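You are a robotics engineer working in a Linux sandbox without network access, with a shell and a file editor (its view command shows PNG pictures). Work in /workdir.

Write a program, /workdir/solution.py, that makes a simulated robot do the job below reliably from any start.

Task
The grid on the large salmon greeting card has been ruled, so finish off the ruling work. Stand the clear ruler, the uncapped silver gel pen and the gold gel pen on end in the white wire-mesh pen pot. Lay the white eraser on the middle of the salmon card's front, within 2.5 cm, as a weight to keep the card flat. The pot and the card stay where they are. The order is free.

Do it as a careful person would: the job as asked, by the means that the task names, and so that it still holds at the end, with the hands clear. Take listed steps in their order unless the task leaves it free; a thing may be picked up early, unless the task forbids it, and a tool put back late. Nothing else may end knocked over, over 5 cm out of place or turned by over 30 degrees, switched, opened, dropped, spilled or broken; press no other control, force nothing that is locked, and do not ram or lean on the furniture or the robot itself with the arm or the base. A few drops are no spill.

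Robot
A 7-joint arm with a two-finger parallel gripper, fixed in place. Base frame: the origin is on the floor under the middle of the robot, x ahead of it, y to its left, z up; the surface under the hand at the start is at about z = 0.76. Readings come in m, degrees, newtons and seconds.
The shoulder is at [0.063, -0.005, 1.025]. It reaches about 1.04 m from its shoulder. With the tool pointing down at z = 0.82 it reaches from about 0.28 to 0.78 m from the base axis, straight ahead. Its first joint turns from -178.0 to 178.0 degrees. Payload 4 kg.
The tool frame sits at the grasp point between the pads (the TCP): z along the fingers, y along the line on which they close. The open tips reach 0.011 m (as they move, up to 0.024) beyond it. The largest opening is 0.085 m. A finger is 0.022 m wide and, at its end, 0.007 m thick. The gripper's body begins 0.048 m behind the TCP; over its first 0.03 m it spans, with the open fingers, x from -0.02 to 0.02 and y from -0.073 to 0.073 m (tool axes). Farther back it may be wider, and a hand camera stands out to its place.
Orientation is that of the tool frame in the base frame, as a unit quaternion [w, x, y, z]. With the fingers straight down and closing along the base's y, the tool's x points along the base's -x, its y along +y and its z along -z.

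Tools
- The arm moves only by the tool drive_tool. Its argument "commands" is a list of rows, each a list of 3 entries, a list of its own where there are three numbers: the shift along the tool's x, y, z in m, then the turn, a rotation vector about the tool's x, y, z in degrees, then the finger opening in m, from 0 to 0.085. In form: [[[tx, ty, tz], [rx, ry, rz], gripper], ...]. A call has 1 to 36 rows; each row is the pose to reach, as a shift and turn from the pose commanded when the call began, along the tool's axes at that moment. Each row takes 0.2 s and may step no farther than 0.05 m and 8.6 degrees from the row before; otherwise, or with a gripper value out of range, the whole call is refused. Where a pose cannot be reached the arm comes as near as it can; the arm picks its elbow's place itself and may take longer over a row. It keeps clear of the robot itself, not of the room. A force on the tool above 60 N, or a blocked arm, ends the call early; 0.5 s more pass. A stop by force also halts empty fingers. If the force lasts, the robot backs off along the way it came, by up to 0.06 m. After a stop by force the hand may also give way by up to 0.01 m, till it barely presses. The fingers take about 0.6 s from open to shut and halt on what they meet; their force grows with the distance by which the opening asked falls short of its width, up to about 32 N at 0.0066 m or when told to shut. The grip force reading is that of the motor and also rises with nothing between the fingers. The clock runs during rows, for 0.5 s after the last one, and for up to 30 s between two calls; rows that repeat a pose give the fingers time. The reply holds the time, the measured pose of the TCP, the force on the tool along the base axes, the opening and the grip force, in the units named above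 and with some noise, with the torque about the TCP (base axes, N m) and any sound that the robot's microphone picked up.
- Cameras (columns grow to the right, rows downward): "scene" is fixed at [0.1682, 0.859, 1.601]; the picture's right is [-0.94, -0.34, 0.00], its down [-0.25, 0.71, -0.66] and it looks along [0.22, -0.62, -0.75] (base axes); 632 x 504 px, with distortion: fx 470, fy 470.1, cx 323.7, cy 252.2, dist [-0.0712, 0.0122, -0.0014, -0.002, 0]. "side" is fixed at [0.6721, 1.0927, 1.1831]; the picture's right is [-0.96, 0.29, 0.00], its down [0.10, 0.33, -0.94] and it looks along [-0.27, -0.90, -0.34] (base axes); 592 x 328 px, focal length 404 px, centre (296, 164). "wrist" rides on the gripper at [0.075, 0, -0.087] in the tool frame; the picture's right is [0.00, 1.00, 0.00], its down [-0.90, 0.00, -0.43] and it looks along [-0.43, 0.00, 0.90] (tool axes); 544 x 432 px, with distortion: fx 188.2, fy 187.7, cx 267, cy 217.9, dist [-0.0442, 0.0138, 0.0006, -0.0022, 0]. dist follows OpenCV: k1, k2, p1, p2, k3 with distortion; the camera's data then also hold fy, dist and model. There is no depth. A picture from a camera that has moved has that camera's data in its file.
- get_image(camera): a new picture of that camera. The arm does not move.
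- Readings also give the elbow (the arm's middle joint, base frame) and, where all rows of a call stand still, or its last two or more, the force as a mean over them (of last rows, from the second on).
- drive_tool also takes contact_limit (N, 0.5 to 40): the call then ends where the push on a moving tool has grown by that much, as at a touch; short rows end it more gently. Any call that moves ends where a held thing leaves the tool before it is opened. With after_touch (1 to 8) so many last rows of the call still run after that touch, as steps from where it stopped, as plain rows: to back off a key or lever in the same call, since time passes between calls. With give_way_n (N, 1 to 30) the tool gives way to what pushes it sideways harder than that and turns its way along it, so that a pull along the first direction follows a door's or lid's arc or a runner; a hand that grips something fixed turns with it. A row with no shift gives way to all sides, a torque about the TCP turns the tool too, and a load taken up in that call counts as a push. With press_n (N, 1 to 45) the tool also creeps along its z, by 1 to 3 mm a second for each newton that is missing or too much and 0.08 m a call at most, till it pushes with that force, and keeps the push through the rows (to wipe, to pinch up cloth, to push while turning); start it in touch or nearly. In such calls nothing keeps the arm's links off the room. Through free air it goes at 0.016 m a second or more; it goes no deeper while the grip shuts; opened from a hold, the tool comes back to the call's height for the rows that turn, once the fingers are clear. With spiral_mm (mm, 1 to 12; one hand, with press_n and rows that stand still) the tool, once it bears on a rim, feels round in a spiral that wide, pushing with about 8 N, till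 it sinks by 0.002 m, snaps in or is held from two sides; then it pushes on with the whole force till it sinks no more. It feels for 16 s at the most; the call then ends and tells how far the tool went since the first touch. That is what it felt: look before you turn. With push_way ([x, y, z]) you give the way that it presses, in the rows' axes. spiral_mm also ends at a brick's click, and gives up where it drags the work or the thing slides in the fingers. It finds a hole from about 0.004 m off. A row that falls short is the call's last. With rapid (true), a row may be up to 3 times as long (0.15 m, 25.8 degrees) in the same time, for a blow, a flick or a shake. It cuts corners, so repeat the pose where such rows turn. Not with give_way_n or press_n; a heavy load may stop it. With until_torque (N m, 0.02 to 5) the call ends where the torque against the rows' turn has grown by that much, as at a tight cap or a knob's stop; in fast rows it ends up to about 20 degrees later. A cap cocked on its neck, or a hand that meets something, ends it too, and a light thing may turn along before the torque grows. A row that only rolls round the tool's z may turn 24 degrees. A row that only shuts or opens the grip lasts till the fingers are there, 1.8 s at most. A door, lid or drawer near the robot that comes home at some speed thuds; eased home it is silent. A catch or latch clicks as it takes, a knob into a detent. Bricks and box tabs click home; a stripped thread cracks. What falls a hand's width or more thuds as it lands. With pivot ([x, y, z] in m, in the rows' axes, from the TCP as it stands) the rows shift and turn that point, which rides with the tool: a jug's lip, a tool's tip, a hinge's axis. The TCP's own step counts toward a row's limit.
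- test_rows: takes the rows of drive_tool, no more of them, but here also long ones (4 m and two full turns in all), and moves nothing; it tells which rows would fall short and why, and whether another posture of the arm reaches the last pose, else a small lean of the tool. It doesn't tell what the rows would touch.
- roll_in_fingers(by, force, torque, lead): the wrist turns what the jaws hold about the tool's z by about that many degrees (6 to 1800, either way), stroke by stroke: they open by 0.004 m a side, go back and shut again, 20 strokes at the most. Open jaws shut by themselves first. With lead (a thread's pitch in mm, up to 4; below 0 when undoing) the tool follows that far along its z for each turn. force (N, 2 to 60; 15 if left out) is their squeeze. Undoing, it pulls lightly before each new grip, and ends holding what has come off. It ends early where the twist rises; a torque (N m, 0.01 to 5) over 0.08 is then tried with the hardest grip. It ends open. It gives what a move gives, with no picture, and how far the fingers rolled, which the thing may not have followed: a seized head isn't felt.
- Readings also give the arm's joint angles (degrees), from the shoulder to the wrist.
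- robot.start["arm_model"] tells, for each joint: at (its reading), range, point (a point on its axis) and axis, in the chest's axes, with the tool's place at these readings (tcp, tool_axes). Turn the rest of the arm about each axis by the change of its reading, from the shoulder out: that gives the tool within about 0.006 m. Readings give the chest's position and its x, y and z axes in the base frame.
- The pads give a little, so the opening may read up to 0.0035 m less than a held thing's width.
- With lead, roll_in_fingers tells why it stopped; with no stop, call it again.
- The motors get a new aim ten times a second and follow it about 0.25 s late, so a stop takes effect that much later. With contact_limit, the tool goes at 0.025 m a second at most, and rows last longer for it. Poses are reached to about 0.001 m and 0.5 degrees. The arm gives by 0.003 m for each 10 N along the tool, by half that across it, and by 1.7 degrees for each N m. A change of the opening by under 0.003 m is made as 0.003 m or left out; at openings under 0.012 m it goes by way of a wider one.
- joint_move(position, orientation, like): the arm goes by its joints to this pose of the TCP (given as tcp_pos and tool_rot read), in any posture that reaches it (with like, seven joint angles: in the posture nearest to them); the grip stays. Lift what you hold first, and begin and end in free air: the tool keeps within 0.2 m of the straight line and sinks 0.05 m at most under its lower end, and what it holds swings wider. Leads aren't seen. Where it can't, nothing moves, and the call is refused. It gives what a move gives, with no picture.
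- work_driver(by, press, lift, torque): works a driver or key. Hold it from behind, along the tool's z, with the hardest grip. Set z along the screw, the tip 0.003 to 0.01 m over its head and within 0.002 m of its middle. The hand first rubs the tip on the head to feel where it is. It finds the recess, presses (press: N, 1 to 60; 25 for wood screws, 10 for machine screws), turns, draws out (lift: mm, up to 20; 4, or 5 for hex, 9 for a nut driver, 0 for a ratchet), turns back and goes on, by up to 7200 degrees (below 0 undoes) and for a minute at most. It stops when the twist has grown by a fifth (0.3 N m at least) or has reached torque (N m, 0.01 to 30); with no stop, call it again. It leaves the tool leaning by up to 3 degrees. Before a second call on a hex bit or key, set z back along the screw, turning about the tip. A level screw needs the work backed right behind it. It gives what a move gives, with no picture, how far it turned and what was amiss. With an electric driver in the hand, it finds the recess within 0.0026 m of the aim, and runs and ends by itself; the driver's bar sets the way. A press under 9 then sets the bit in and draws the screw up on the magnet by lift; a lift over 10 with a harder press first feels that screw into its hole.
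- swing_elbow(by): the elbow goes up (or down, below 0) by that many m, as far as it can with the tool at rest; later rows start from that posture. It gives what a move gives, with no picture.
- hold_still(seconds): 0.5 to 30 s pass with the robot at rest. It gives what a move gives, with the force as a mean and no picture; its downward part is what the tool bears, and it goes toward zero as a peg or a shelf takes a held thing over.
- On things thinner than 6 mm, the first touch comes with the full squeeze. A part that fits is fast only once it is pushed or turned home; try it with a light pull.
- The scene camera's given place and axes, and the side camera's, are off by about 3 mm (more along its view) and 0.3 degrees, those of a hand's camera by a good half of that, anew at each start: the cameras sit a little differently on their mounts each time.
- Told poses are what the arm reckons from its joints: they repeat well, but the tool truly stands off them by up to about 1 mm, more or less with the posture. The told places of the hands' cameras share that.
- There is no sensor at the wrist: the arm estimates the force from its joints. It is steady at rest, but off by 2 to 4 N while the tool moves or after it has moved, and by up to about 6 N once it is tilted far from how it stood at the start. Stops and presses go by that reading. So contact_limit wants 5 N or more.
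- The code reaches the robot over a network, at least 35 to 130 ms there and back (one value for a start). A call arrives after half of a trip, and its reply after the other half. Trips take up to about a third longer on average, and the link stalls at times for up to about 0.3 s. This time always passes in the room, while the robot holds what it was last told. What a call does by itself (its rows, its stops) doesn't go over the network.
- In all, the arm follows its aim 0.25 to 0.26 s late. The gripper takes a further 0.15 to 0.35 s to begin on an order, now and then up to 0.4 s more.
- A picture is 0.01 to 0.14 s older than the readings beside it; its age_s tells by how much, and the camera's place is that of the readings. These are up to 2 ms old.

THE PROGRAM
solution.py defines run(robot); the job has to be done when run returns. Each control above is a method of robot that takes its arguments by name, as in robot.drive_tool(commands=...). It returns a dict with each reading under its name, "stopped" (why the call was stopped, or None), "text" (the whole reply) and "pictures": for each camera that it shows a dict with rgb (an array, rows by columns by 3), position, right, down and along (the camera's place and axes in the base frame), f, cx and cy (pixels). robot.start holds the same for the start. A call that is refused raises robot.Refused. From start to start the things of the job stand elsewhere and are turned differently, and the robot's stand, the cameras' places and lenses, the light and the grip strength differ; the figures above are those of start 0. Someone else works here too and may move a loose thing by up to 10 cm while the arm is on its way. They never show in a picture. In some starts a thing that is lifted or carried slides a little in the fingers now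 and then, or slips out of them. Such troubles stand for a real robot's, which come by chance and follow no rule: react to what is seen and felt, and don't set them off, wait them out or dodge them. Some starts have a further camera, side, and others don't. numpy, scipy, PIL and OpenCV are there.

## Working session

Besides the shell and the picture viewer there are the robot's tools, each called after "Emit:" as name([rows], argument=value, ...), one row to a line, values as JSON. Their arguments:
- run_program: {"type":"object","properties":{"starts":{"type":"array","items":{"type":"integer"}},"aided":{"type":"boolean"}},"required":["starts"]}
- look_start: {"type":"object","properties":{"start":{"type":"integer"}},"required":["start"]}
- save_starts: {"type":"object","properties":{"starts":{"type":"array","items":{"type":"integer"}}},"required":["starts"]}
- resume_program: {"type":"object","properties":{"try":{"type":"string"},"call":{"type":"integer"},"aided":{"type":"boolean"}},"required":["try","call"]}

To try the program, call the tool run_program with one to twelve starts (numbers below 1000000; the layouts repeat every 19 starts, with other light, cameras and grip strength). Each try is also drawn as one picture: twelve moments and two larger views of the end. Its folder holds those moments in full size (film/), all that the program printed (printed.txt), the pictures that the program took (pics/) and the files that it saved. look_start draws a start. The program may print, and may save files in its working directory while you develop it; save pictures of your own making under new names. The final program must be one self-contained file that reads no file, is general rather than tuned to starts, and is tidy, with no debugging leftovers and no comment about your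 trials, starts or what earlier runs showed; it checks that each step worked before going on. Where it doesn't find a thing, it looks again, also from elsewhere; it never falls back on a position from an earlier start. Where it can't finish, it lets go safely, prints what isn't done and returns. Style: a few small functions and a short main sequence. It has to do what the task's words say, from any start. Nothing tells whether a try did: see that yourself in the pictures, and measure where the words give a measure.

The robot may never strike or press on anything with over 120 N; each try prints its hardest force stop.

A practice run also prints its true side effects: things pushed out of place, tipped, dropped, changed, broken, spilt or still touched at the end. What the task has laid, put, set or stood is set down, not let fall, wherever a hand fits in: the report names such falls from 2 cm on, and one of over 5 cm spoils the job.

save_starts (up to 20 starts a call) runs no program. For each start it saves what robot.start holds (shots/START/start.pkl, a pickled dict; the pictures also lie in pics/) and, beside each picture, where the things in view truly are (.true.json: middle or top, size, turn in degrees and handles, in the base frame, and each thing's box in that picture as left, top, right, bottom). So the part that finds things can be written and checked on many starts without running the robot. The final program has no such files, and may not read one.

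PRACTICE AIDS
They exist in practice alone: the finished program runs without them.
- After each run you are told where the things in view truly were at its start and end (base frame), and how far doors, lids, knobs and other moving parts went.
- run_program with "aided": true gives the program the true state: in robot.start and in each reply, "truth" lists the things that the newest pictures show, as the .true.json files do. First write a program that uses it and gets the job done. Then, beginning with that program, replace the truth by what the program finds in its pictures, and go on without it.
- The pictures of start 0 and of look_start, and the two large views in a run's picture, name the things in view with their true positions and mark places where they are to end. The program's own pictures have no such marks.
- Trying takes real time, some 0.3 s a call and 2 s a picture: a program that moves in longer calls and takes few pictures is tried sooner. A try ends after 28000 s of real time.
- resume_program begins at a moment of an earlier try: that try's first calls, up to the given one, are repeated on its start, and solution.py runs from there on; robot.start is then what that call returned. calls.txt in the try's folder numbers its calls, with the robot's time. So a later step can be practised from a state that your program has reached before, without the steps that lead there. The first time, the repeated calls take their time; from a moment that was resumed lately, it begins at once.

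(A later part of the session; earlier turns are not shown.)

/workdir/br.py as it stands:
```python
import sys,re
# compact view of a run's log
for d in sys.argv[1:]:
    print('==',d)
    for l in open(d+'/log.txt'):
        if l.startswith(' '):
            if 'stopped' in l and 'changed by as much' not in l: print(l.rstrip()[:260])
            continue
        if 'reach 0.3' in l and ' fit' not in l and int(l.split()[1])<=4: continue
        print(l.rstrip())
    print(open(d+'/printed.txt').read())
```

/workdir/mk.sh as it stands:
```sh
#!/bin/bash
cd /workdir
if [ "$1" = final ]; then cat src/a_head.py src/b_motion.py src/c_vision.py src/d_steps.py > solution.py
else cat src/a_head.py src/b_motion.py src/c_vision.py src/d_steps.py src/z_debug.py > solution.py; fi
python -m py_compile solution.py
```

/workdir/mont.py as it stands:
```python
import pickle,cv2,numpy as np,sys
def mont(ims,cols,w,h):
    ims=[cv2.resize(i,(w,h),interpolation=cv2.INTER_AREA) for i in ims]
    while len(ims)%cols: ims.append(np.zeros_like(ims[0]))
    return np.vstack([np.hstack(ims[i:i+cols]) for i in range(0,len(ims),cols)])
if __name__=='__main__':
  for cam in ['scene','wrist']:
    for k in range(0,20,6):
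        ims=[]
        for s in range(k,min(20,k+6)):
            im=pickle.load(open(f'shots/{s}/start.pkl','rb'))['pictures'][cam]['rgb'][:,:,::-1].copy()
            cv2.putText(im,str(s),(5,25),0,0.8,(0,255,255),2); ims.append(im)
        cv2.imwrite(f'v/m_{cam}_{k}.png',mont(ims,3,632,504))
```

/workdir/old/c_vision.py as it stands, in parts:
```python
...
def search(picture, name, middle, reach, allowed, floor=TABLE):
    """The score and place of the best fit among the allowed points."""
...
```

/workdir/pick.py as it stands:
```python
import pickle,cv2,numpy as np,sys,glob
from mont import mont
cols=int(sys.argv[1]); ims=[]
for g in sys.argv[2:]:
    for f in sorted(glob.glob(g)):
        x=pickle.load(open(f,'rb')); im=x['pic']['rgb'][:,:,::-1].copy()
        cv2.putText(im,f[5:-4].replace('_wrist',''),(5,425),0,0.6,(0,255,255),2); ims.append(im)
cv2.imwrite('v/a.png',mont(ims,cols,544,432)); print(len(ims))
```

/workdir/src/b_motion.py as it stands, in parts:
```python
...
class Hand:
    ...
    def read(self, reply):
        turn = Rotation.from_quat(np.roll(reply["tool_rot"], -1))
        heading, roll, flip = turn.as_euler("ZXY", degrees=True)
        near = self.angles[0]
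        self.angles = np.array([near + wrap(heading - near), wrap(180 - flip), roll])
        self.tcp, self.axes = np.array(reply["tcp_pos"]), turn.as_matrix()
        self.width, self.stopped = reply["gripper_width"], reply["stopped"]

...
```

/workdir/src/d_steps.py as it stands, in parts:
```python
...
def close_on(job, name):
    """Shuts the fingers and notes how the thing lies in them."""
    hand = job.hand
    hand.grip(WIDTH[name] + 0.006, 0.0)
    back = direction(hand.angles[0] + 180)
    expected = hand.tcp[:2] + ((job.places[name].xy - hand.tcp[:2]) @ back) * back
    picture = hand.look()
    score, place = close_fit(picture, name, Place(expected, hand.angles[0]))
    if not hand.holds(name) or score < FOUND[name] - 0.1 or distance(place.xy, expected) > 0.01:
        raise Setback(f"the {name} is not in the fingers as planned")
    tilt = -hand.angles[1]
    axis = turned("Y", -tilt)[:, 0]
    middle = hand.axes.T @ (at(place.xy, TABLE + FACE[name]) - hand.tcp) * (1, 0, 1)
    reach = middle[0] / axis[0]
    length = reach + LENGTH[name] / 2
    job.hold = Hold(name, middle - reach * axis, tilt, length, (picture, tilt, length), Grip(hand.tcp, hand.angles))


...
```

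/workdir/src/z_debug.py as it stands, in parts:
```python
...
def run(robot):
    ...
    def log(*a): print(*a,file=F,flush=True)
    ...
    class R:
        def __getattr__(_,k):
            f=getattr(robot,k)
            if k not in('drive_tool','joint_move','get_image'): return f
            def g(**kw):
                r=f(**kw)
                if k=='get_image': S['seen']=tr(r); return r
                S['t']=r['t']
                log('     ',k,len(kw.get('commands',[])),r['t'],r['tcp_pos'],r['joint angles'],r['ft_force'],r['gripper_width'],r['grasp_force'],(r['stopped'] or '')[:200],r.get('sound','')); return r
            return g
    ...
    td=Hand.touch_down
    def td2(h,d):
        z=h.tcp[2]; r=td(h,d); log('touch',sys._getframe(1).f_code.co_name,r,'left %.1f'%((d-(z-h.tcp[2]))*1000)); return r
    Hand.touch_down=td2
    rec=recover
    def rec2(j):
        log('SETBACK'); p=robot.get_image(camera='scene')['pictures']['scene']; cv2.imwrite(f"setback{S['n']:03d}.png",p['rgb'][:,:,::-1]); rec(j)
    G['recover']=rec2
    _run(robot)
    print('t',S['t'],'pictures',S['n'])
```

Emit:
run_program(starts=[6,11], aided=true)

```text
start 6: the program ran to its end; ended at 403 s after 205 calls; force stops 0; side effects: none; picture: runs/014_start6/film.png
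truly, at the start (base frame, m): clear ruler middle [0.322, 0.48, 0.761], turned -13.0 degrees; pen pot middle [0.344, 0.051, 0.809], turned -33.0 degrees; silver gel pen middle [0.43, 0.23, 0.764], turned -90.0 degrees; gold gel pen middle [0.43, 0.4, 0.765], turned -90.0 degrees; eraser middle [0.49, 0.528, 0.766], turned -90.0 degrees; card front top [0.771, 0.3, 0.767], turned -90.0 degrees; gold pen cap middle [0.483, 0.399, 0.766], turned -90.0 degrees
truly, at the end (base frame, m): clear ruler middle [0.357, 0.021, 0.869], turned 115.0 degrees; pen pot middle [0.344, 0.051, 0.809], turned -33.0 degrees; silver gel pen middle [0.326, 0.043, 0.83], turned -123.0 degrees; gold gel pen middle [0.352, 0.058, 0.826], turned -149.0 degrees; eraser middle [0.773, 0.297, 0.767], turned -157.0 degrees; card front top [0.772, 0.3, 0.761], turned -90.0 degrees; gold pen cap middle [0.379, 0.054, 0.869], turned -142.0 degrees; red paint pan middle [0.54, -0.1, 0.766], turned -90.0 degrees; blue paint pan middle [0.548, -0.153, 0.766], turned -90.0 degrees; blue note card middle [0.572, -0.005, 0.76], turned -85.0 degrees; green paint pan middle [0.537, -0.225, 0.766], turned -90.0 degrees; art brush middle [0.6, -0.16, 0.765], turned 86.0 degrees; glue stick cap middle [0.695, -0.025, 0.835], turned -90.0 degrees; glue stick middle [0.695, -0.025, 0.801], turned -90.0 degrees; green note card middle [0.58, 0.105, 0.76], turned -107.0 degrees; brush water cup middle [0.66, -0.248, 0.803], turned -90.0 degrees
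truly, parts that move: heat tool switch slides from 0 (shut) to 13 (open) mm: 0 at the start, 0 to 0 on the way, 0 at the end; card cover turns from 0 (shut) to 178 (open) degrees: 4.9 at the start, -0 to 4.9 on the way, 0.3 at the end; embossing press lever turns from 0 (shut) to 50 (open) degrees: -0 at the start, -0 to -0 on the way, -0 at the end
Setback: the eraser is not in the fingers as planned.
Setback: the eraser is not in the fingers as planned.
Done.
t 0 pictures 53

start 11: the program ran to its end; ended at 511 s after 239 calls; force stops 0; side effects: none; picture: runs/014_start11/film.png
truly, at the start (base frame, m): clear ruler middle [0.313, 0.247, 0.761], turned -170.0 degrees; pen pot middle [0.404, 0.076, 0.809], turned -141.0 degrees; silver gel pen middle [0.38, 0.18, 0.764], turned -90.0 degrees; gold gel pen middle [0.38, 0.35, 0.765], turned -90.0 degrees; eraser middle [0.375, 0.459, 0.766], turned -90.0 degrees; card front top [0.721, 0.25, 0.767], turned -90.0 degrees; green note card middle [0.53, 0.055, 0.76], turned -107.0 degrees; glue stick cap middle [0.645, -0.075, 0.835], turned -90.0 degrees; blue note card middle [0.522, -0.055, 0.76], turned -85.0 degrees; glue stick middle [0.645, -0.075, 0.801], turned -90.0 degrees; grey pen cap middle [0.671, 0.066, 0.765], turned 60.0 degrees; white card offcut middle [0.695, 0.085, 0.76], turned -15.0 degrees; red paint pan middle [0.49, -0.15, 0.766], turned -90.0 degrees; gold pen cap middle [0.433, 0.349, 0.766], turned -90.0 degrees; blue paint pan middle [0.498, -0.203, 0.766], turned -90.0 degrees; art brush middle [0.55, -0.21, 0.765], turned 86.0 degrees
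truly, at the end (base frame, m): clear ruler middle [0.423, 0.048, 0.869], turned -55.0 degrees; pen pot middle [0.405, 0.075, 0.809], turned -142.0 degrees; silver gel pen middle [0.4, 0.074, 0.822], turned -8.0 degrees; gold gel pen middle [0.409, 0.089, 0.826], turned -143.0 degrees; eraser middle [0.376, 0.477, 0.766], turned -105.0 degrees; card front top [0.721, 0.25, 0.767], turned -90.0 degrees; gold pen cap middle [0.434, 0.096, 0.87], turned -146.0 degrees; glue stick cap middle [0.645, -0.075, 0.835], turned -90.0 degrees; red paint pan middle [0.49, -0.15, 0.766], turned -90.0 degrees; blue note card middle [0.522, -0.055, 0.76], turned -85.0 degrees; blue paint pan middle [0.498, -0.203, 0.766], turned -90.0 degrees; glue stick middle [0.645, -0.075, 0.801], turned -90.0 degrees; green note card middle [0.53, 0.055, 0.76], turned -107.0 degrees; art brush middle [0.55, -0.21, 0.765], turned 86.0 degrees; green paint pan middle [0.487, -0.275, 0.766], turned -90.0 degrees; brush water cup middle [0.61, -0.298, 0.803], turned -90.0 degrees
truly, parts that move: heat tool switch slides from 0 (shut) to 13 (open) mm: 0 at the start, 0 to 0 on the way, 0 at the end; card cover turns from 0 (shut) to 178 (open) degrees: 4.9 at the start, 4.9 to 4.9 on the way, 4.9 at the end; embossing press lever turns from 0 (shut) to 50 (open) degrees: -0 at the start, -0 to -0 on the way, -0 at the end
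Setback: the eraser is not in the fingers as planned.
Setback: the eraser is not in the fingers as planned.
Setback: the eraser is not in the fingers as planned.
Setback: the eraser is not in the fingers as planned.
Setback: the eraser is not in the fingers as planned.
Not done: the eraser could not be put in place.
t 0 pictures 58
```

```bash
cd /workdir && python br.py runs/014_start6 | cut -c1-130; python br.py runs/014_start11 | grep -E "close_on|hold|touch seat" | cut -c1-130
```

```text
== runs/014_start6
fit 5 pen pot reach 0.12 0.66 [0.342 0.052] 0 err [-2.  1.]
fit 6 salmon card reach 0.12 0.98 [0.7729 0.2972] 46.84761428833008 err [ 2. -3.]
fit 7 eraser reach 0.12 0.62 [0.49  0.527] 90 err [ 0. -1.]
find_close 8 eraser 0.68 [0.491 0.528] 90 moved [1. 1.] err [1. 0.]
touch pick_up True left 3.5
close_on 9 eraser 0.39 [0.4896 0.527 ] -92 moved [-1. -1.] err [-0. -1.]
SETBACK
fit 10 salmon card reach 0.12 0.98 [0.7732 0.2971] 46.80874252319336 err [ 2. -3.]
fit 11 eraser reach 0.12 0.63 [0.49  0.527] 90 err [ 0. -1.]
find_close 12 eraser 0.68 [0.49  0.528] 90 moved [0. 1.] err [0. 0.]
touch pick_up False left 2.3
close_on 13 eraser 0.39 [0.4884 0.528 ] -90 moved [-1.  0.] err [-2. -0.]
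SETBACK
fit 14 salmon card reach 0.12 0.98 [0.773  0.2981] 46.84760665893555 err [ 2. -2.]
fit 15 eraser reach 0.12 0.62 [0.489 0.526] 91 err [-1. -2.]
find_close 16 eraser 0.67 [0.49  0.528] 91 moved [1. 2.] err [0. 0.]
touch pick_up True left 3.5
close_on 17 eraser 0.41 [0.4895 0.528 ] -90 moved [-1.  0.] err [-0.  0.]
fit 18 salmon card reach 0.12 0.96 [0.7755 0.2956] 45.0 err [ 5. -4.]
touch lay_eraser True left 13.5
fit 19 salmon card reach 0.12 0.95 [0.773  0.2961] 45.0 err [ 2. -4.]
fit 19 eraser reach 0.1 0.59 [0.7735 0.2946] 23 err [ 284. -233.]
fit 20 silver gel pen reach 0.12 0.58 [0.43 0.23] -1 err [0. 0.]
find_close 21 silver gel pen 0.61 [0.429 0.23 ] -1 moved [-1.  0.] err [-1.  0.]
touch pick_up True left 4.6
close_on 22 silver gel pen 0.53 [0.427  0.2294] 1 moved [-2.  0.] err [-3. -1.]
hold 23 silver gel pen 0.66 pivot 0 slide 0 err [ -33.  -66. -184.]
fit 23 pen pot reach 0.12 0.46 [0.344 0.052] 0 err [0. 1.]
hold 26 silver gel pen 0.58 pivot -1 slide -1 err [-246. -139.   46.]
touch seat True left 9.7
fit 29 pen pot reach 0.12 0.62 [0.342 0.052] 0 err [-2.  1.]
fit 29 silver gel pen reach 0.3 0.35 [0.248 0.305] 92 err [-182.   75.]
fit 30 gold gel pen reach 0.12 0.64 [0.433 0.397] -1 err [ 3. -3.]
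find_close 31 gold gel pen 0.68 [0.434 0.4  ] 0 moved [1. 3.] err [4. 0.]
touch pick_up True left 4.3
close_on 32 gold gel pen 0.67 [0.434  0.4026] 0 moved [0. 2.] err [4. 3.]
hold 33 gold gel pen 0.65 pivot 23 slide 1 err [-192. -134. -213.]
fit 33 pen pot reach 0.12 0.44 [0.344 0.052] 0 err [0. 1.]
hold 36 gold gel pen 0.67 pivot 23 slide 1 err [-344. -231.   52.]
touch seat True left 11.9
fit 39 pen pot reach 0.12 0.52 [0.342 0.052] 0 err [-2.  1.]
fit 39 gold gel pen reach 0.3 0.34 [0.351 0.094] 216 err [ -79. -306.]
fit 40 clear ruler reach 0.12 0.69 [0.323 0.479] 167 err [ 1. -1.]
find_close 41 clear ruler -0.00 [0.313 0.475] 167 moved [-10.  -4.] err [-9. -5.]
fit 41 clear ruler reach 0.12 0.44 [0.301 0.435] 164 err [-21. -45.]
fit 42 clear ruler reach 0.12 0.69 [0.348 0.384] 163 err [ 26. -96.]
find_close 43 clear ruler 0.69 [0.349 0.384] 163 moved [1. 0.] err [ 27. -96.]
touch slide_ruler True left 7.4
fit 44 clear ruler reach 0.12 0.68 [0.2879 0.3741] -1 err [ -34. -106.]
fit 44 table's edge reach 0.12 0.56 [0.2409 0.3741] 0 err None
find_close 45 clear ruler 0.78 [0.2889 0.3741] -1 moved [1. 0.] err [ -33. -106.]
close_on 46 clear ruler 0.68 [0.2879 0.374 ] -181 moved [-1.  0.] err [ -34. -106.]
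hold 47 clear ruler 0.71 pivot 0 slide 1 err [-229.  -65. -312.]
fit 47 pen pot reach 0.12 0.41 [0.342 0.05 ] 0 err [-2. -1.]
hold 50 clear ruler 0.69 pivot 0 slide 0 err [-415. -158.  255.]
touch seat True left 13.6
fit 53 pen pot reach 0.12 0.57 [0.342 0.052] 0 err [-2.  1.]
fit 53 clear ruler reach 0.3 0.35 [0.258 0.319] 90 err [ -64. -161.]
Setback: the eraser is not in the fingers as planned.
Setback: the eraser is not in the fingers as planned.
Done.
t 0 pictures 53

close_on 9 eraser 0.33 [0.3791 0.458 ] -274 moved [ 3. -1.] err [ 4. -1.]
close_on 13 eraser 0.31 [0.379 0.458] -274 moved [3. 1.] err [ 4. -1.]
close_on 17 eraser 0.33 [0.3772 0.458 ] -274 moved [3. 0.] err [ 2. -1.]
close_on 21 eraser 0.33 [0.3739 0.458 ] -268 moved [-1.  0.] err [-1. -1.]
close_on 25 eraser 0.32 [0.3744 0.458 ] -269 moved [-1.  1.] err [-1. -1.]
close_on 29 silver gel pen 0.65 [0.38   0.1804] -1 moved [0. 0.] err [0. 0.]
hold 30 silver gel pen 0.51 pivot -2 slide -3 err [  -2.   53. -177.]
hold 33 silver gel pen 0.54 pivot 2 slide 0 err [-236.  -21.   32.]
touch seat True left 11.2
close_on 39 gold gel pen 0.69 [0.384  0.3518] 0 moved [-1.  1.] err [4. 2.]
hold 40 gold gel pen 0.82 pivot 0 slide 0 err [-147.  -32. -219.]
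hold 43 gold gel pen 0.78 pivot -1 slide 0 err [-287. -136.  142.]
touch seat True left 9.4
close_on 51 clear ruler 0.66 [0.231  0.4985] -180 moved [1. 0.] err [-82. 251.]
hold 52 clear ruler 0.63 pivot -1 slide -1 err [ -38.   76. -222.]
hold 55 clear ruler 0.56 pivot 2 slide 2 err [-321.  -12.   82.]
touch seat True left 13.0
```

```bash
cd /workdir && sed -i 's/score < FOUND\[name\] - 0.1 or distance(place.xy, expected)/score < FOUND[name] \/ 2 or distance(place.xy, expected)/' src/d_steps.py && sed -i 's/    _run(robot)/    _run(R())/' src/z_debug.py && sed -i "s/            if k not in('drive_tool','joint_move','get_image'): return f/            if k not in('drive_tool','joint_move','get_image'): return f/" src/z_debug.py && ./mk.sh
cat > st.py <<'E'
import sys,re,glob,numpy as np,collections
# statistics over logs + noteworthy lines
S=collections.defaultdict(list)
for d in sys.argv[1:]:
    out=[]
    for l in open(d+'/log.txt'):
        l=l.rstrip()
        if l.startswith(' '):
            if 'stopped' in l and 'changed by as much' not in l: out.append('STOP '+l[l.index('stopped'):][:90])
            continue
        m=re.match(r'(fit|find_close|close_on|hold) (\d+) (.*?) (reach \S+ )?(-?\d\.\d\d) ',l)
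        if m:
            k,n,name,r,s=m.groups(); s=float(s); e=re.search(r'err \[(.*?)\]',l); e=[float(v) for v in e.group(1).split()] if e else None
            if k=='fit' and r=='reach 0.3 ':
                if int(n)<=4: continue
                k='table'
            S[k,name].append((s,d[5:]+'/'+n))
            if k=='hold':
                p,sl=map(float,re.search(r'pivot (\S+) slide (\S+)',l).groups())
                if abs(p)>4 or abs(sl)>4 or s<0.4 or (e and max(map(abs,e))>4): out.append(l)
            elif k!='table' and e and max(map(abs,e))>(8 if 'gold' in name or 'card' in name else 4.5): out.append(l)
        elif l.startswith('touch seat'):
            if 'False' in l or abs(float(l.split()[-1])-12)>5: out.append(l)
        elif l.startswith('SET'): out.append(l)
    print('==',d,open(d+'/printed.txt').read().replace('\n',' | ')[-600:])
    for l in out[:25]: print('   ',l[:140])
for k in sorted(S):
    v=sorted(S[k]); v=v[::-1] if k[0]=='table' else v
    print(k,len(v),'med %.2f'%v[len(v)//2][0],v[:3])
E
```

```text
(no output)
```

Emit:
run_program(starts=[100,101,102,103,104,105], aided=true)

```text
start 100: the program ran to its end; ended at 338 s after 162 calls; force stops 0; side effects: none; picture: runs/015_start100/film.png
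truly, at the start (base frame, m): clear ruler middle [0.271, 0.339, 0.761], turned 90.0 degrees; pen pot middle [0.316, 0.022, 0.809], turned -167.0 degrees; silver gel pen middle [0.38, 0.28, 0.764], turned -90.0 degrees; gold gel pen middle [0.38, 0.45, 0.765], turned -90.0 degrees; eraser middle [0.375, 0.552, 0.766], turned -90.0 degrees; card front top [0.721, 0.35, 0.767], turned -90.0 degrees
truly, at the end (base frame, m): clear ruler middle [0.32, -0.009, 0.858], turned 100.0 degrees; pen pot middle [0.316, 0.022, 0.809], turned -167.0 degrees; silver gel pen middle [0.31, 0.017, 0.824], turned -173.0 degrees; gold gel pen middle [0.326, 0.031, 0.826], turned -150.0 degrees; eraser middle [0.723, 0.347, 0.767], turned -152.0 degrees; card front top [0.722, 0.35, 0.761], turned -90.0 degrees; gold pen cap middle [0.351, 0.025, 0.869], turned -157.0 degrees; blue paint pan middle [0.498, -0.103, 0.766], turned -90.0 degrees; green paint pan middle [0.487, -0.175, 0.766], turned -90.0 degrees; red paint pan middle [0.49, -0.05, 0.766], turned -90.0 degrees; art brush middle [0.55, -0.11, 0.765], turned 86.0 degrees; brush water cup middle [0.61, -0.198, 0.803], turned -90.0 degrees; glue stick cap middle [0.645, 0.025, 0.835], turned -90.0 degrees; blue note card middle [0.522, 0.045, 0.76], turned -85.0 degrees; glue stick middle [0.645, 0.025, 0.801], turned -90.0 degrees; heat tool switch middle [0.751, -0.148, 0.813], slid to 0.0 (shut 0.0, open 0.013)
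truly, parts that move: heat tool switch slides from 0 (shut) to 13 (open) mm: 0 at the start, 0 to 0 on the way, 0 at the end; card cover turns from 0 (shut) to 178 (open) degrees: 4.9 at the start, -0 to 4.9 on the way, 0.3 at the end
Done.
t 337.7 pictures 44

start 101: the program ran to its end; ended at 333 s after 170 calls; force stops 0; side effects: none; picture: runs/015_start101/film.png
truly, at the start (base frame, m): clear ruler middle [0.322, 0.48, 0.761], turned -13.0 degrees; pen pot middle [0.344, 0.051, 0.809], turned -33.0 degrees; silver gel pen middle [0.43, 0.23, 0.764], turned -90.0 degrees; gold gel pen middle [0.43, 0.4, 0.765], turned -90.0 degrees; eraser middle [0.49, 0.528, 0.766], turned -90.0 degrees; card front top [0.771, 0.3, 0.767], turned -90.0 degrees; glue stick cap middle [0.695, -0.025, 0.835], turned -90.0 degrees; red paint pan middle [0.54, -0.1, 0.766], turned -90.0 degrees; blue note card middle [0.572, -0.005, 0.76], turned -85.0 degrees; blue paint pan middle [0.548, -0.153, 0.766], turned -90.0 degrees; art brush middle [0.6, -0.16, 0.765], turned 86.0 degrees; glue stick middle [0.695, -0.025, 0.801], turned -90.0 degrees; green note card middle [0.58, 0.105, 0.76], turned -107.0 degrees; green paint pan middle [0.537, -0.225, 0.766], turned -90.0 degrees; brush water cup middle [0.66, -0.248, 0.803], turned -90.0 degrees
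truly, at the end (base frame, m): clear ruler middle [0.358, 0.021, 0.868], turned 116.0 degrees; pen pot middle [0.344, 0.051, 0.809], turned -33.0 degrees; silver gel pen middle [0.337, 0.047, 0.824], turned 179.0 degrees; gold gel pen middle [0.352, 0.061, 0.826], turned -139.0 degrees; eraser middle [0.775, 0.299, 0.767], turned -157.0 degrees; card front top [0.772, 0.3, 0.761], turned -90.0 degrees; gold pen cap middle [0.378, 0.06, 0.87], turned -141.0 degrees; red paint pan middle [0.54, -0.1, 0.766], turned -90.0 degrees; blue paint pan middle [0.548, -0.153, 0.766], turned -90.0 degrees; blue note card middle [0.572, -0.005, 0.76], turned -85.0 degrees; green paint pan middle [0.537, -0.225, 0.766], turned -90.0 degrees; art brush middle [0.6, -0.16, 0.765], turned 86.0 degrees; glue stick cap middle [0.695, -0.025, 0.835], turned -90.0 degrees; glue stick middle [0.695, -0.025, 0.801], turned -90.0 degrees; green note card middle [0.58, 0.105, 0.76], turned -107.0 degrees; brush water cup middle [0.66, -0.248, 0.803], turned -90.0 degrees
truly, parts that move: heat tool switch slides from 0 (shut) to 13 (open) mm: 0 at the start, 0 to 0 on the way, 0 at the end; card cover turns from 0 (shut) to 178 (open) degrees: 4.9 at the start, -0 to 4.9 on the way, 0.3 at the end; embossing press lever turns from 0 (shut) to 50 (open) degrees: -0 at the start, -0 to -0 on the way, -0 at the end
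Done.
t 332.9 pictures 49

start 102: the program ran to its end; ended at 343 s after 169 calls; force stops 0; side effects: none; picture: runs/015_start102/film.png
truly, at the start (base frame, m): clear ruler middle [0.313, 0.345, 0.761], turned 1.0 degrees; pen pot middle [0.353, 0.009, 0.809], turned -77.0 degrees; silver gel pen middle [0.38, 0.28, 0.764], turned -90.0 degrees; gold gel pen middle [0.38, 0.45, 0.765], turned -90.0 degrees; eraser middle [0.43, 0.58, 0.766], turned -90.0 degrees; card front top [0.721, 0.35, 0.767], turned -90.0 degrees; glue stick cap middle [0.645, 0.025, 0.835], turned -90.0 degrees; blue note card middle [0.522, 0.045, 0.76], turned -85.0 degrees; red paint pan middle [0.49, -0.05, 0.766], turned -90.0 degrees; green note card middle [0.53, 0.155, 0.76], turned -107.0 degrees; blue paint pan middle [0.498, -0.103, 0.766], turned -90.0 degrees; glue stick middle [0.645, 0.025, 0.801], turned -90.0 degrees
truly, at the end (base frame, m): clear ruler middle [0.359, -0.021, 0.856], turned 108.0 degrees; pen pot middle [0.353, 0.009, 0.809], turned -77.0 degrees; silver gel pen middle [0.342, 0.013, 0.825], turned 154.0 degrees; gold gel pen middle [0.351, 0.037, 0.833], turned -166.0 degrees; eraser middle [0.726, 0.348, 0.767], turned -152.0 degrees; card front top [0.722, 0.35, 0.761], turned -90.0 degrees; gold pen cap middle [0.365, 0.041, 0.882], turned -162.0 degrees; green paint pan middle [0.487, -0.175, 0.766], turned -90.0 degrees; blue paint pan middle [0.498, -0.103, 0.766], turned -90.0 degrees; red paint pan middle [0.49, -0.05, 0.766], turned -90.0 degrees; art brush middle [0.55, -0.11, 0.765], turned 86.0 degrees; brush water cup middle [0.61, -0.198, 0.803], turned -90.0 degrees; glue stick cap middle [0.645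, 0.025, 0.835], turned -90.0 degrees; blue note card middle [0.522, 0.045, 0.76], turned -85.0 degrees; glue stick middle [0.645, 0.025, 0.801], turned -90.0 degrees; heat tool switch middle [0.751, -0.148, 0.813], slid to 0.0 (shut 0.0, open 0.013)
truly, parts that move: heat tool switch slides from 0 (shut) to 13 (open) mm: 0 at the start, 0 to 0 on the way, 0 at the end; card cover turns from 0 (shut) to 178 (open) degrees: 4.9 at the start, -0 to 4.9 on the way, 0.3 at the end; embossing press lever turns from 0 (shut) to 50 (open) degrees: -0 at the start, -0 to -0 on the way, -0 at the end
Done.
t 342.9 pictures 45

start 103: the program ran to its end; ended at 327 s after 168 calls; force stops 0; side effects: none; picture: runs/015_start103/film.png
truly, at the start (base frame, m): clear ruler middle [0.423, 0.365, 0.761], turned 26.0 degrees; pen pot middle [0.322, 0.202, 0.809], turned -145.0 degrees; silver gel pen middle [0.43, 0.28, 0.764], turned -90.0 degrees; gold gel pen middle [0.43, 0.45, 0.765], turned -90.0 degrees; eraser middle [0.456, 0.579, 0.766], turned -90.0 degrees; card front top [0.771, 0.35, 0.767], turned -90.0 degrees; gold pen cap middle [0.483, 0.449, 0.766], turned -90.0 degrees
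truly, at the end (base frame, m): clear ruler middle [0.348, 0.182, 0.869], turned 143.0 degrees; pen pot middle [0.322, 0.202, 0.809], turned -145.0 degrees; silver gel pen middle [0.315, 0.185, 0.83], turned -135.0 degrees; gold gel pen middle [0.307, 0.223, 0.833], turned -133.0 degrees; eraser middle [0.774, 0.349, 0.767], turned -154.0 degrees; card front top [0.772, 0.35, 0.761], turned -90.0 degrees; gold pen cap middle [0.309, 0.236, 0.882], turned -134.0 degrees; blue note card middle [0.572, 0.045, 0.76], turned -85.0 degrees; green note card middle [0.58, 0.155, 0.76], turned -107.0 degrees; red paint pan middle [0.54, -0.05, 0.766], turned -90.0 degrees; glue stick cap middle [0.695, 0.025, 0.835], turned -90.0 degrees; blue paint pan middle [0.548, -0.103, 0.766], turned -90.0 degrees; glue stick middle [0.695, 0.025, 0.801], turned -90.0 degrees; art brush middle [0.6, -0.11, 0.765], turned 86.0 degrees; grey pen cap middle [0.721, 0.166, 0.765], turned 60.0 degrees; green paint pan middle [0.537, -0.175, 0.766], turned -90.0 degrees
truly, parts that move: heat tool switch slides from 0 (shut) to 13 (open) mm: 0 at the start, 0 to 0 on the way, 0 at the end; card cover turns from 0 (shut) to 178 (open) degrees: 4.9 at the start, -0 to 4.9 on the way, 0.4 at the end; embossing press lever turns from 0 (shut) to 50 (open) degrees: -0 at the start, -0 to -0 on the way, -0 at the end
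Done.
t 326.7 pictures 45

start 104: the program ran to its end; ended at 375 s after 214 calls; force stops 0; side effects: none; picture: runs/015_start104/film.png
truly, at the start (base frame, m): clear ruler middle [0.283, 0.142, 0.761], turned -99.0 degrees; pen pot middle [0.444, 0.323, 0.809], turned -177.0 degrees; silver gel pen middle [0.43, 0.23, 0.764], turned -90.0 degrees; gold gel pen middle [0.43, 0.4, 0.765], turned -90.0 degrees; eraser middle [0.452, 0.504, 0.766], turned -90.0 degrees; card front top [0.771, 0.3, 0.767], turned -90.0 degrees; blue note card middle [0.572, -0.005, 0.76], turned -85.0 degrees; red paint pan middle [0.54, -0.1, 0.766], turned -90.0 degrees; green note card middle [0.58, 0.105, 0.76], turned -107.0 degrees; glue stick cap middle [0.695, -0.025, 0.835], turned -90.0 degrees; blue paint pan middle [0.548, -0.153, 0.766], turned -90.0 degrees
truly, at the end (base frame, m): clear ruler middle [0.472, 0.308, 0.858], turned -27.0 degrees; pen pot middle [0.444, 0.323, 0.809], turned -177.0 degrees; silver gel pen middle [0.44, 0.337, 0.823], turned 78.0 degrees; gold gel pen middle [0.444, 0.313, 0.828], turned 32.0 degrees; eraser middle [0.452, 0.504, 0.766], turned -90.0 degrees; card front top [0.771, 0.3, 0.767], turned -90.0 degrees; green note card middle [0.58, 0.105, 0.76], turned -107.0 degrees; gold pen cap middle [0.44, 0.341, 0.786], turned 29.0 degrees; grey pen cap middle [0.721, 0.116, 0.765], turned 60.0 degrees; glue stick cap middle [0.695, -0.025, 0.835], turned -90.0 degrees; blue note card middle [0.572, -0.005, 0.76], turned -85.0 degrees; white card offcut middle [0.745, 0.135, 0.76], turned -15.0 degrees; card cover middle [0.771, 0.3, 0.767], turned to 4.9 degrees (shut 0.0, open 178.0); glue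 stick middle [0.695, -0.025, 0.801], turned -90.0 degrees; salmon greeting card middle [0.77, 0.3, 0.76], turned -90.0 degrees; white note card middle [0.575, 0.5, 0.76], turned -76.0 degrees
truly, parts that move: heat tool switch slides from 0 (shut) to 13 (open) mm: 0 at the start, 0 to 0 on the way, 0 at the end; card cover turns from 0 (shut) to 178 (open) degrees: 4.9 at the start, 4.9 to 4.9 on the way, 4.9 at the end
Setback: the salmon card was not found.
Setback: the salmon card was not found.
Setback: the salmon card was not found.
Setback: the salmon card was not found.
Setback: the salmon card was not found.
Not done: the eraser could not be put in place.
t 374.9 pictures 72

start 105: the program ran to its end; ended at 394 s after 189 calls; force stops 0; side effects: none; picture: runs/015_start105/film.png
truly, at the start (base frame, m): clear ruler middle [0.373, 0.34, 0.761], turned -4.0 degrees; pen pot middle [0.312, 0.088, 0.809], turned -152.0 degrees; silver gel pen middle [0.38, 0.23, 0.764], turned -90.0 degrees; gold gel pen middle [0.38, 0.4, 0.765], turned -90.0 degrees; eraser middle [0.436, 0.532, 0.766], turned -90.0 degrees; card front top [0.721, 0.3, 0.767], turned -90.0 degrees; green note card middle [0.53, 0.105, 0.76], turned -107.0 degrees; gold pen cap middle [0.433, 0.399, 0.766], turned -90.0 degrees; blue note card middle [0.522, -0.005, 0.76], turned -85.0 degrees
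truly, at the end (base frame, m): clear ruler middle [0.33, 0.061, 0.869], turned 124.0 degrees; pen pot middle [0.312, 0.088, 0.809], turned -152.0 degrees; silver gel pen middle [0.299, 0.075, 0.83], turned -133.0 degrees; gold gel pen middle [0.32, 0.093, 0.825], turned -145.0 degrees; eraser middle [0.724, 0.301, 0.767], turned -155.0 degrees; card front top [0.722, 0.3, 0.761], turned -90.0 degrees; gold pen cap middle [0.346, 0.092, 0.868], turned -142.0 degrees; glue stick cap middle [0.645, -0.025, 0.835], turned -90.0 degrees; red paint pan middle [0.49, -0.1, 0.766], turned -90.0 degrees; blue note card middle [0.522, -0.005, 0.76], turned -85.0 degrees; blue paint pan middle [0.498, -0.153, 0.766], turned -90.0 degrees; glue stick middle [0.645, -0.025, 0.801], turned -90.0 degrees; green note card middle [0.53, 0.105, 0.76], turned -107.0 degrees; art brush middle [0.55, -0.16, 0.765], turned 86.0 degrees; green paint pan middle [0.487, -0.225, 0.766], turned -90.0 degrees; brush water cup middle [0.61, -0.248, 0.803], turned -90.0 degrees
truly, parts that move: heat tool switch slides from 0 (shut) to 13 (open) mm: 0 at the start, 0 to 0 on the way, 0 at the end; card cover turns from 0 (shut) to 178 (open) degrees: 4.9 at the start, -0 to 4.9 on the way, 0.3 at the end; embossing press lever turns from 0 (shut) to 50 (open) degrees: -0 at the start, -0 to -0 on the way, -0 at the end
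Setback: the clear ruler does not jut out far enough.
Done.
t 393.9 pictures 47
```

```bash
cd /workdir && python st.py runs/015_*; grep -E "salmon" runs/015_start104/log.txt | head -12; python pick.py 3 'runs/015_start104/p00[1-6]*.pkl'
```

```text
== runs/015_start100 Done. | t 337.7 pictures 44 | 
    hold 26 gold gel pen 0.69 pivot 0 slide 0 err [-7. -1. -0.]
    hold 29 gold gel pen 0.62 pivot 0 slide 0 err [-9.  0. -1.]
== runs/015_start101 Done. | t 332.9 pictures 49 | 
    hold 18 silver gel pen 0.58 pivot 5 slide 7 err [7. 0. 6.]
    hold 31 gold gel pen 0.79 pivot 0 slide -1 err [-10.  -1.  -3.]
    hold 34 gold gel pen 0.79 pivot 0 slide 0 err [-8. -1. -2.]
== runs/015_start102 Done. | t 342.9 pictures 45 | 
    find_close 8 eraser 0.26 [0.417 0.585] 94 moved [-11.   4.] err [-30. -34.]
    find_close 9 eraser 0.35 [0.454 0.622] 82 moved [9. 7.] err [ -3. -19.]
    hold 27 gold gel pen 0.71 pivot 0 slide 0 err [-8. -1. -2.]
    hold 30 gold gel pen 0.69 pivot 0 slide 1 err [-7. -1. -1.]
== runs/015_start103 Done. | t 326.7 pictures 45 | 
    hold 25 gold gel pen 0.49 pivot 0 slide 0 err [-9. -1. -2.]
    hold 28 gold gel pen 0.68 pivot 0 slide 0 err [-9. -2. -2.]
    find_close 33 clear ruler 0.50 [0.411 0.37 ] 27 moved [-10.   5.] err [-42. -26.]
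    fit 33 clear ruler reach 0.12 0.72 [0.445 0.387] 26 err [-8. -9.]
    find_close 34 clear ruler 0.47 [0.449 0.398] 26 moved [ 4. 11.] err [-13.  -7.]
== runs/015_start104 Setback: the salmon card was not found. | Setback: the salmon card was not found. | Setback: the salmon card was not found. | Setback: the salmon card was not found. | Setback: the salmon card was not found. | Not done: the eraser could not be put in place. | t 374.9 pictures 72 | 
    fit 6 salmon card reach 0.12 0.01 [0.148 0.518] 90.0 err [-623.  218.]
    fit 11 salmon card reach 0.12 0.00 [0.1363 0.5448] 90.0 err [-635.  245.]
    fit 12 salmon card reach 0.12 0.01 [0.1893 0.4988] 90.0 err [-582.  199.]
    SETBACK
    fit 13 salmon card reach 0.12 0.00 [0.1463 0.5498] 90.0 err [-625.  250.]
    fit 18 salmon card reach 0.12 0.00 [0.1492 0.5207] 90.0 err [-622.  221.]
    fit 19 salmon card reach 0.12 0.01 [0.1762 0.5427] 90.0 err [-595.  243.]
    SETBACK
    fit 20 salmon card reach 0.12 0.00 [0.1652 0.5007] 90.0 err [-606.  201.]
    fit 25 salmon card reach 0.12 0.01 [0.1622 0.5066] 90.0 err [-609.  207.]
    fit 26 salmon card reach 0.12 0.00 [0.2082 0.4686] 90.0 err [-563.  169.]
    SETBACK
    fit 27 salmon card reach 0.12 0.01 [0.1512 0.5196] 90.0 err [-620.  220.]
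    fit 32 salmon card reach 0.12 0.00 [0.1402 0.5382] 90.0 err [-631.  238.]
    fit 33 salmon card reach 0.12 0.00 [0.1912 0.5122] 90.0 err [-580.  212.]
    SETBACK
    fit 34 salmon card reach 0.12 0.01 [0.1572 0.5022] 90.0 err [-614.  202.]
    fit 39 salmon card reach 0.12 0.01 [0.1551 0.5123] 90.0 err [-616.  212.]
    fit 40 salmon card reach 0.12 0.02 [0.2011 0.4803] 90.0 err [-570.  180.]
    SETBACK
    hold 54 silver gel pen 0.35 pivot 4 slide 5 err [ 3. -0.  5.]
== runs/015_start105 Setback: the clear ruler does not jut out far enough. | Done. | t 393.9 pictures 47 | 
    hold 25 gold gel pen 0.64 pivot 0 slide 1 err [-9. -1. -2.]
    hold 28 gold gel pen 0.66 pivot 0 slide 1 err [-9. -0. -2.]
    find_close 35 clear ruler 0.28 [0.23  0.526] -3 moved [  4. -11.] err [-54.   5.]
    SETBACK
('close_on', 'clear ruler') 6 med 0.65 [(0.53, '015_start100/37'), (0.63, '015_start104/65'), (0.64, '015_start105/40')]
('close_on', 'eraser') 5 med 0.39 [(0.36, '015_start102/11'), (0.37, '015_start101/9'), (0.39, '015_start103/9')]
('close_on', 'gold gel pen') 6 med 0.60 [(0.58, '015_start100/25'), (0.58, '015_start105/24'), (0.59, '015_start104/43')]
('close_on', 'silver gel pen') 6 med 0.59 [(0.53, '015_start100/14'), (0.57, '015_start101/14'), (0.57, '015_start105/14')]
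('find_close', 'clear ruler') 16 med 0.70 [(0.28, '015_start105/35'), (0.47, '015_start103/34'), (0.5, '015_start103/33')]
('find_close', 'eraser') 7 med 0.67 [(0.26, '015_start102/8'), (0.35, '015_start102/9'), (0.66, '015_start100/8')]
('find_close', 'gold gel pen') 6 med 0.64 [(0.6, '015_start104/42'), (0.6, '015_start105/23'), (0.62, '015_start100/24')]
('find_close', 'silver gel pen') 6 med 0.62 [(0.6, '015_start100/13'), (0.61, '015_start104/52'), (0.62, '015_start101/13')]
('fit', 'clear ruler') 17 med 0.72 [(0.66, '015_start100/35'), (0.67, '015_start100/33'), (0.68, '015_start103/32')]
('fit', 'eraser') 12 med 0.63 [(0.57, '015_start103/11'), (0.58, '015_start102/13'), (0.59, '015_start100/11')]
('fit', 'gold gel pen') 6 med 0.60 [(0.57, '015_start102/24'), (0.57, '015_start105/22'), (0.59, '015_start100/23')]
('fit', 'pen pot') 43 med 0.50 [(0.27, '015_start100/15'), (0.31, '015_start100/38'), (0.32, '015_start103/39')]
('fit', 'salmon card') 30 med 0.94 [(0.0, '015_start104/11'), (0.0, '015_start104/13'), (0.0, '015_start104/18')]
('fit', 'silver gel pen') 6 med 0.60 [(0.59, '015_start100/12'), (0.59, '015_start104/51'), (0.6, '015_start101/12')]
('fit', "table's edge") 7 med 0.57 [(0.46, '015_start104/63'), (0.48, '015_start102/36'), (0.48, '015_start103/36')]
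('hold', 'clear ruler') 12 med 0.59 [(0.52, '015_start105/41'), (0.53, '015_start101/46'), (0.53, '015_start103/39')]
('hold', 'gold gel pen') 12 med 0.69 [(0.49, '015_start103/25'), (0.62, '015_start100/29'), (0.64, '015_start104/44')]
('hold', 'silver gel pen') 14 med 0.57 [(0.35, '015_start104/54'), (0.41, '015_start103/15'), (0.43, '015_start105/15')]
('table', 'clear ruler') 6 med 0.31 [(0.35, '015_start105/47'), (0.33, '015_start104/72'), (0.33, '015_start101/49')]
('table', 'gold gel pen') 6 med 0.35 [(0.37, '015_start103/31'), (0.36, '015_start102/33'), (0.36, '015_start101/37')]
('table', 'salmon card') 20 med 0.07 [(1.03, '015_start104/8'), (1.03, '015_start104/22'), (1.02, '015_start104/36')]
('table', 'silver gel pen') 6 med 0.38 [(0.42, '015_start102/23'), (0.41, '015_start105/21'), (0.39, '015_start103/21')]
fit 1 salmon card reach 0.3 0.07 [ 0.0524 -0.1375] 10.619654655456543 err [-719. -437.]
fit 2 salmon card reach 0.3 1.02 [0.165 0.312] 90.0 err [-606.   12.]
fit 3 salmon card reach 0.3 0.02 [0.707 0.685] 90.0 err [-64. 385.]
fit 4 salmon card reach 0.3 1.02 [0.7763 0.3024] 46.7357063293457 err [5. 2.]
fit 6 salmon card reach 0.12 0.01 [0.148 0.518] 90.0 err [-623.  218.]
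fit 7 salmon card reach 0.3 0.07 [ 0.0499 -0.1425] 3.3664603233337402 err [-721. -442.]
fit 8 salmon card reach 0.3 1.03 [0.1673 0.3118] 88.45184326171875 err [-604.   12.]
fit 9 salmon card reach 0.3 0.02 [0.705 0.684] 90.0 err [-66. 384.]
fit 10 salmon card reach 0.3 1.01 [0.7747 0.3019] 47.070030212402344 err [4. 2.]
fit 11 salmon card reach 0.12 0.00 [0.1363 0.5448] 90.0 err [-635.  245.]
fit 12 salmon card reach 0.12 0.01 [0.1893 0.4988] 90.0 err [-582.  199.]
fit 13 salmon card reach 0.12 0.00 [0.1463 0.5498] 90.0 err [-625.  250.]
6
```

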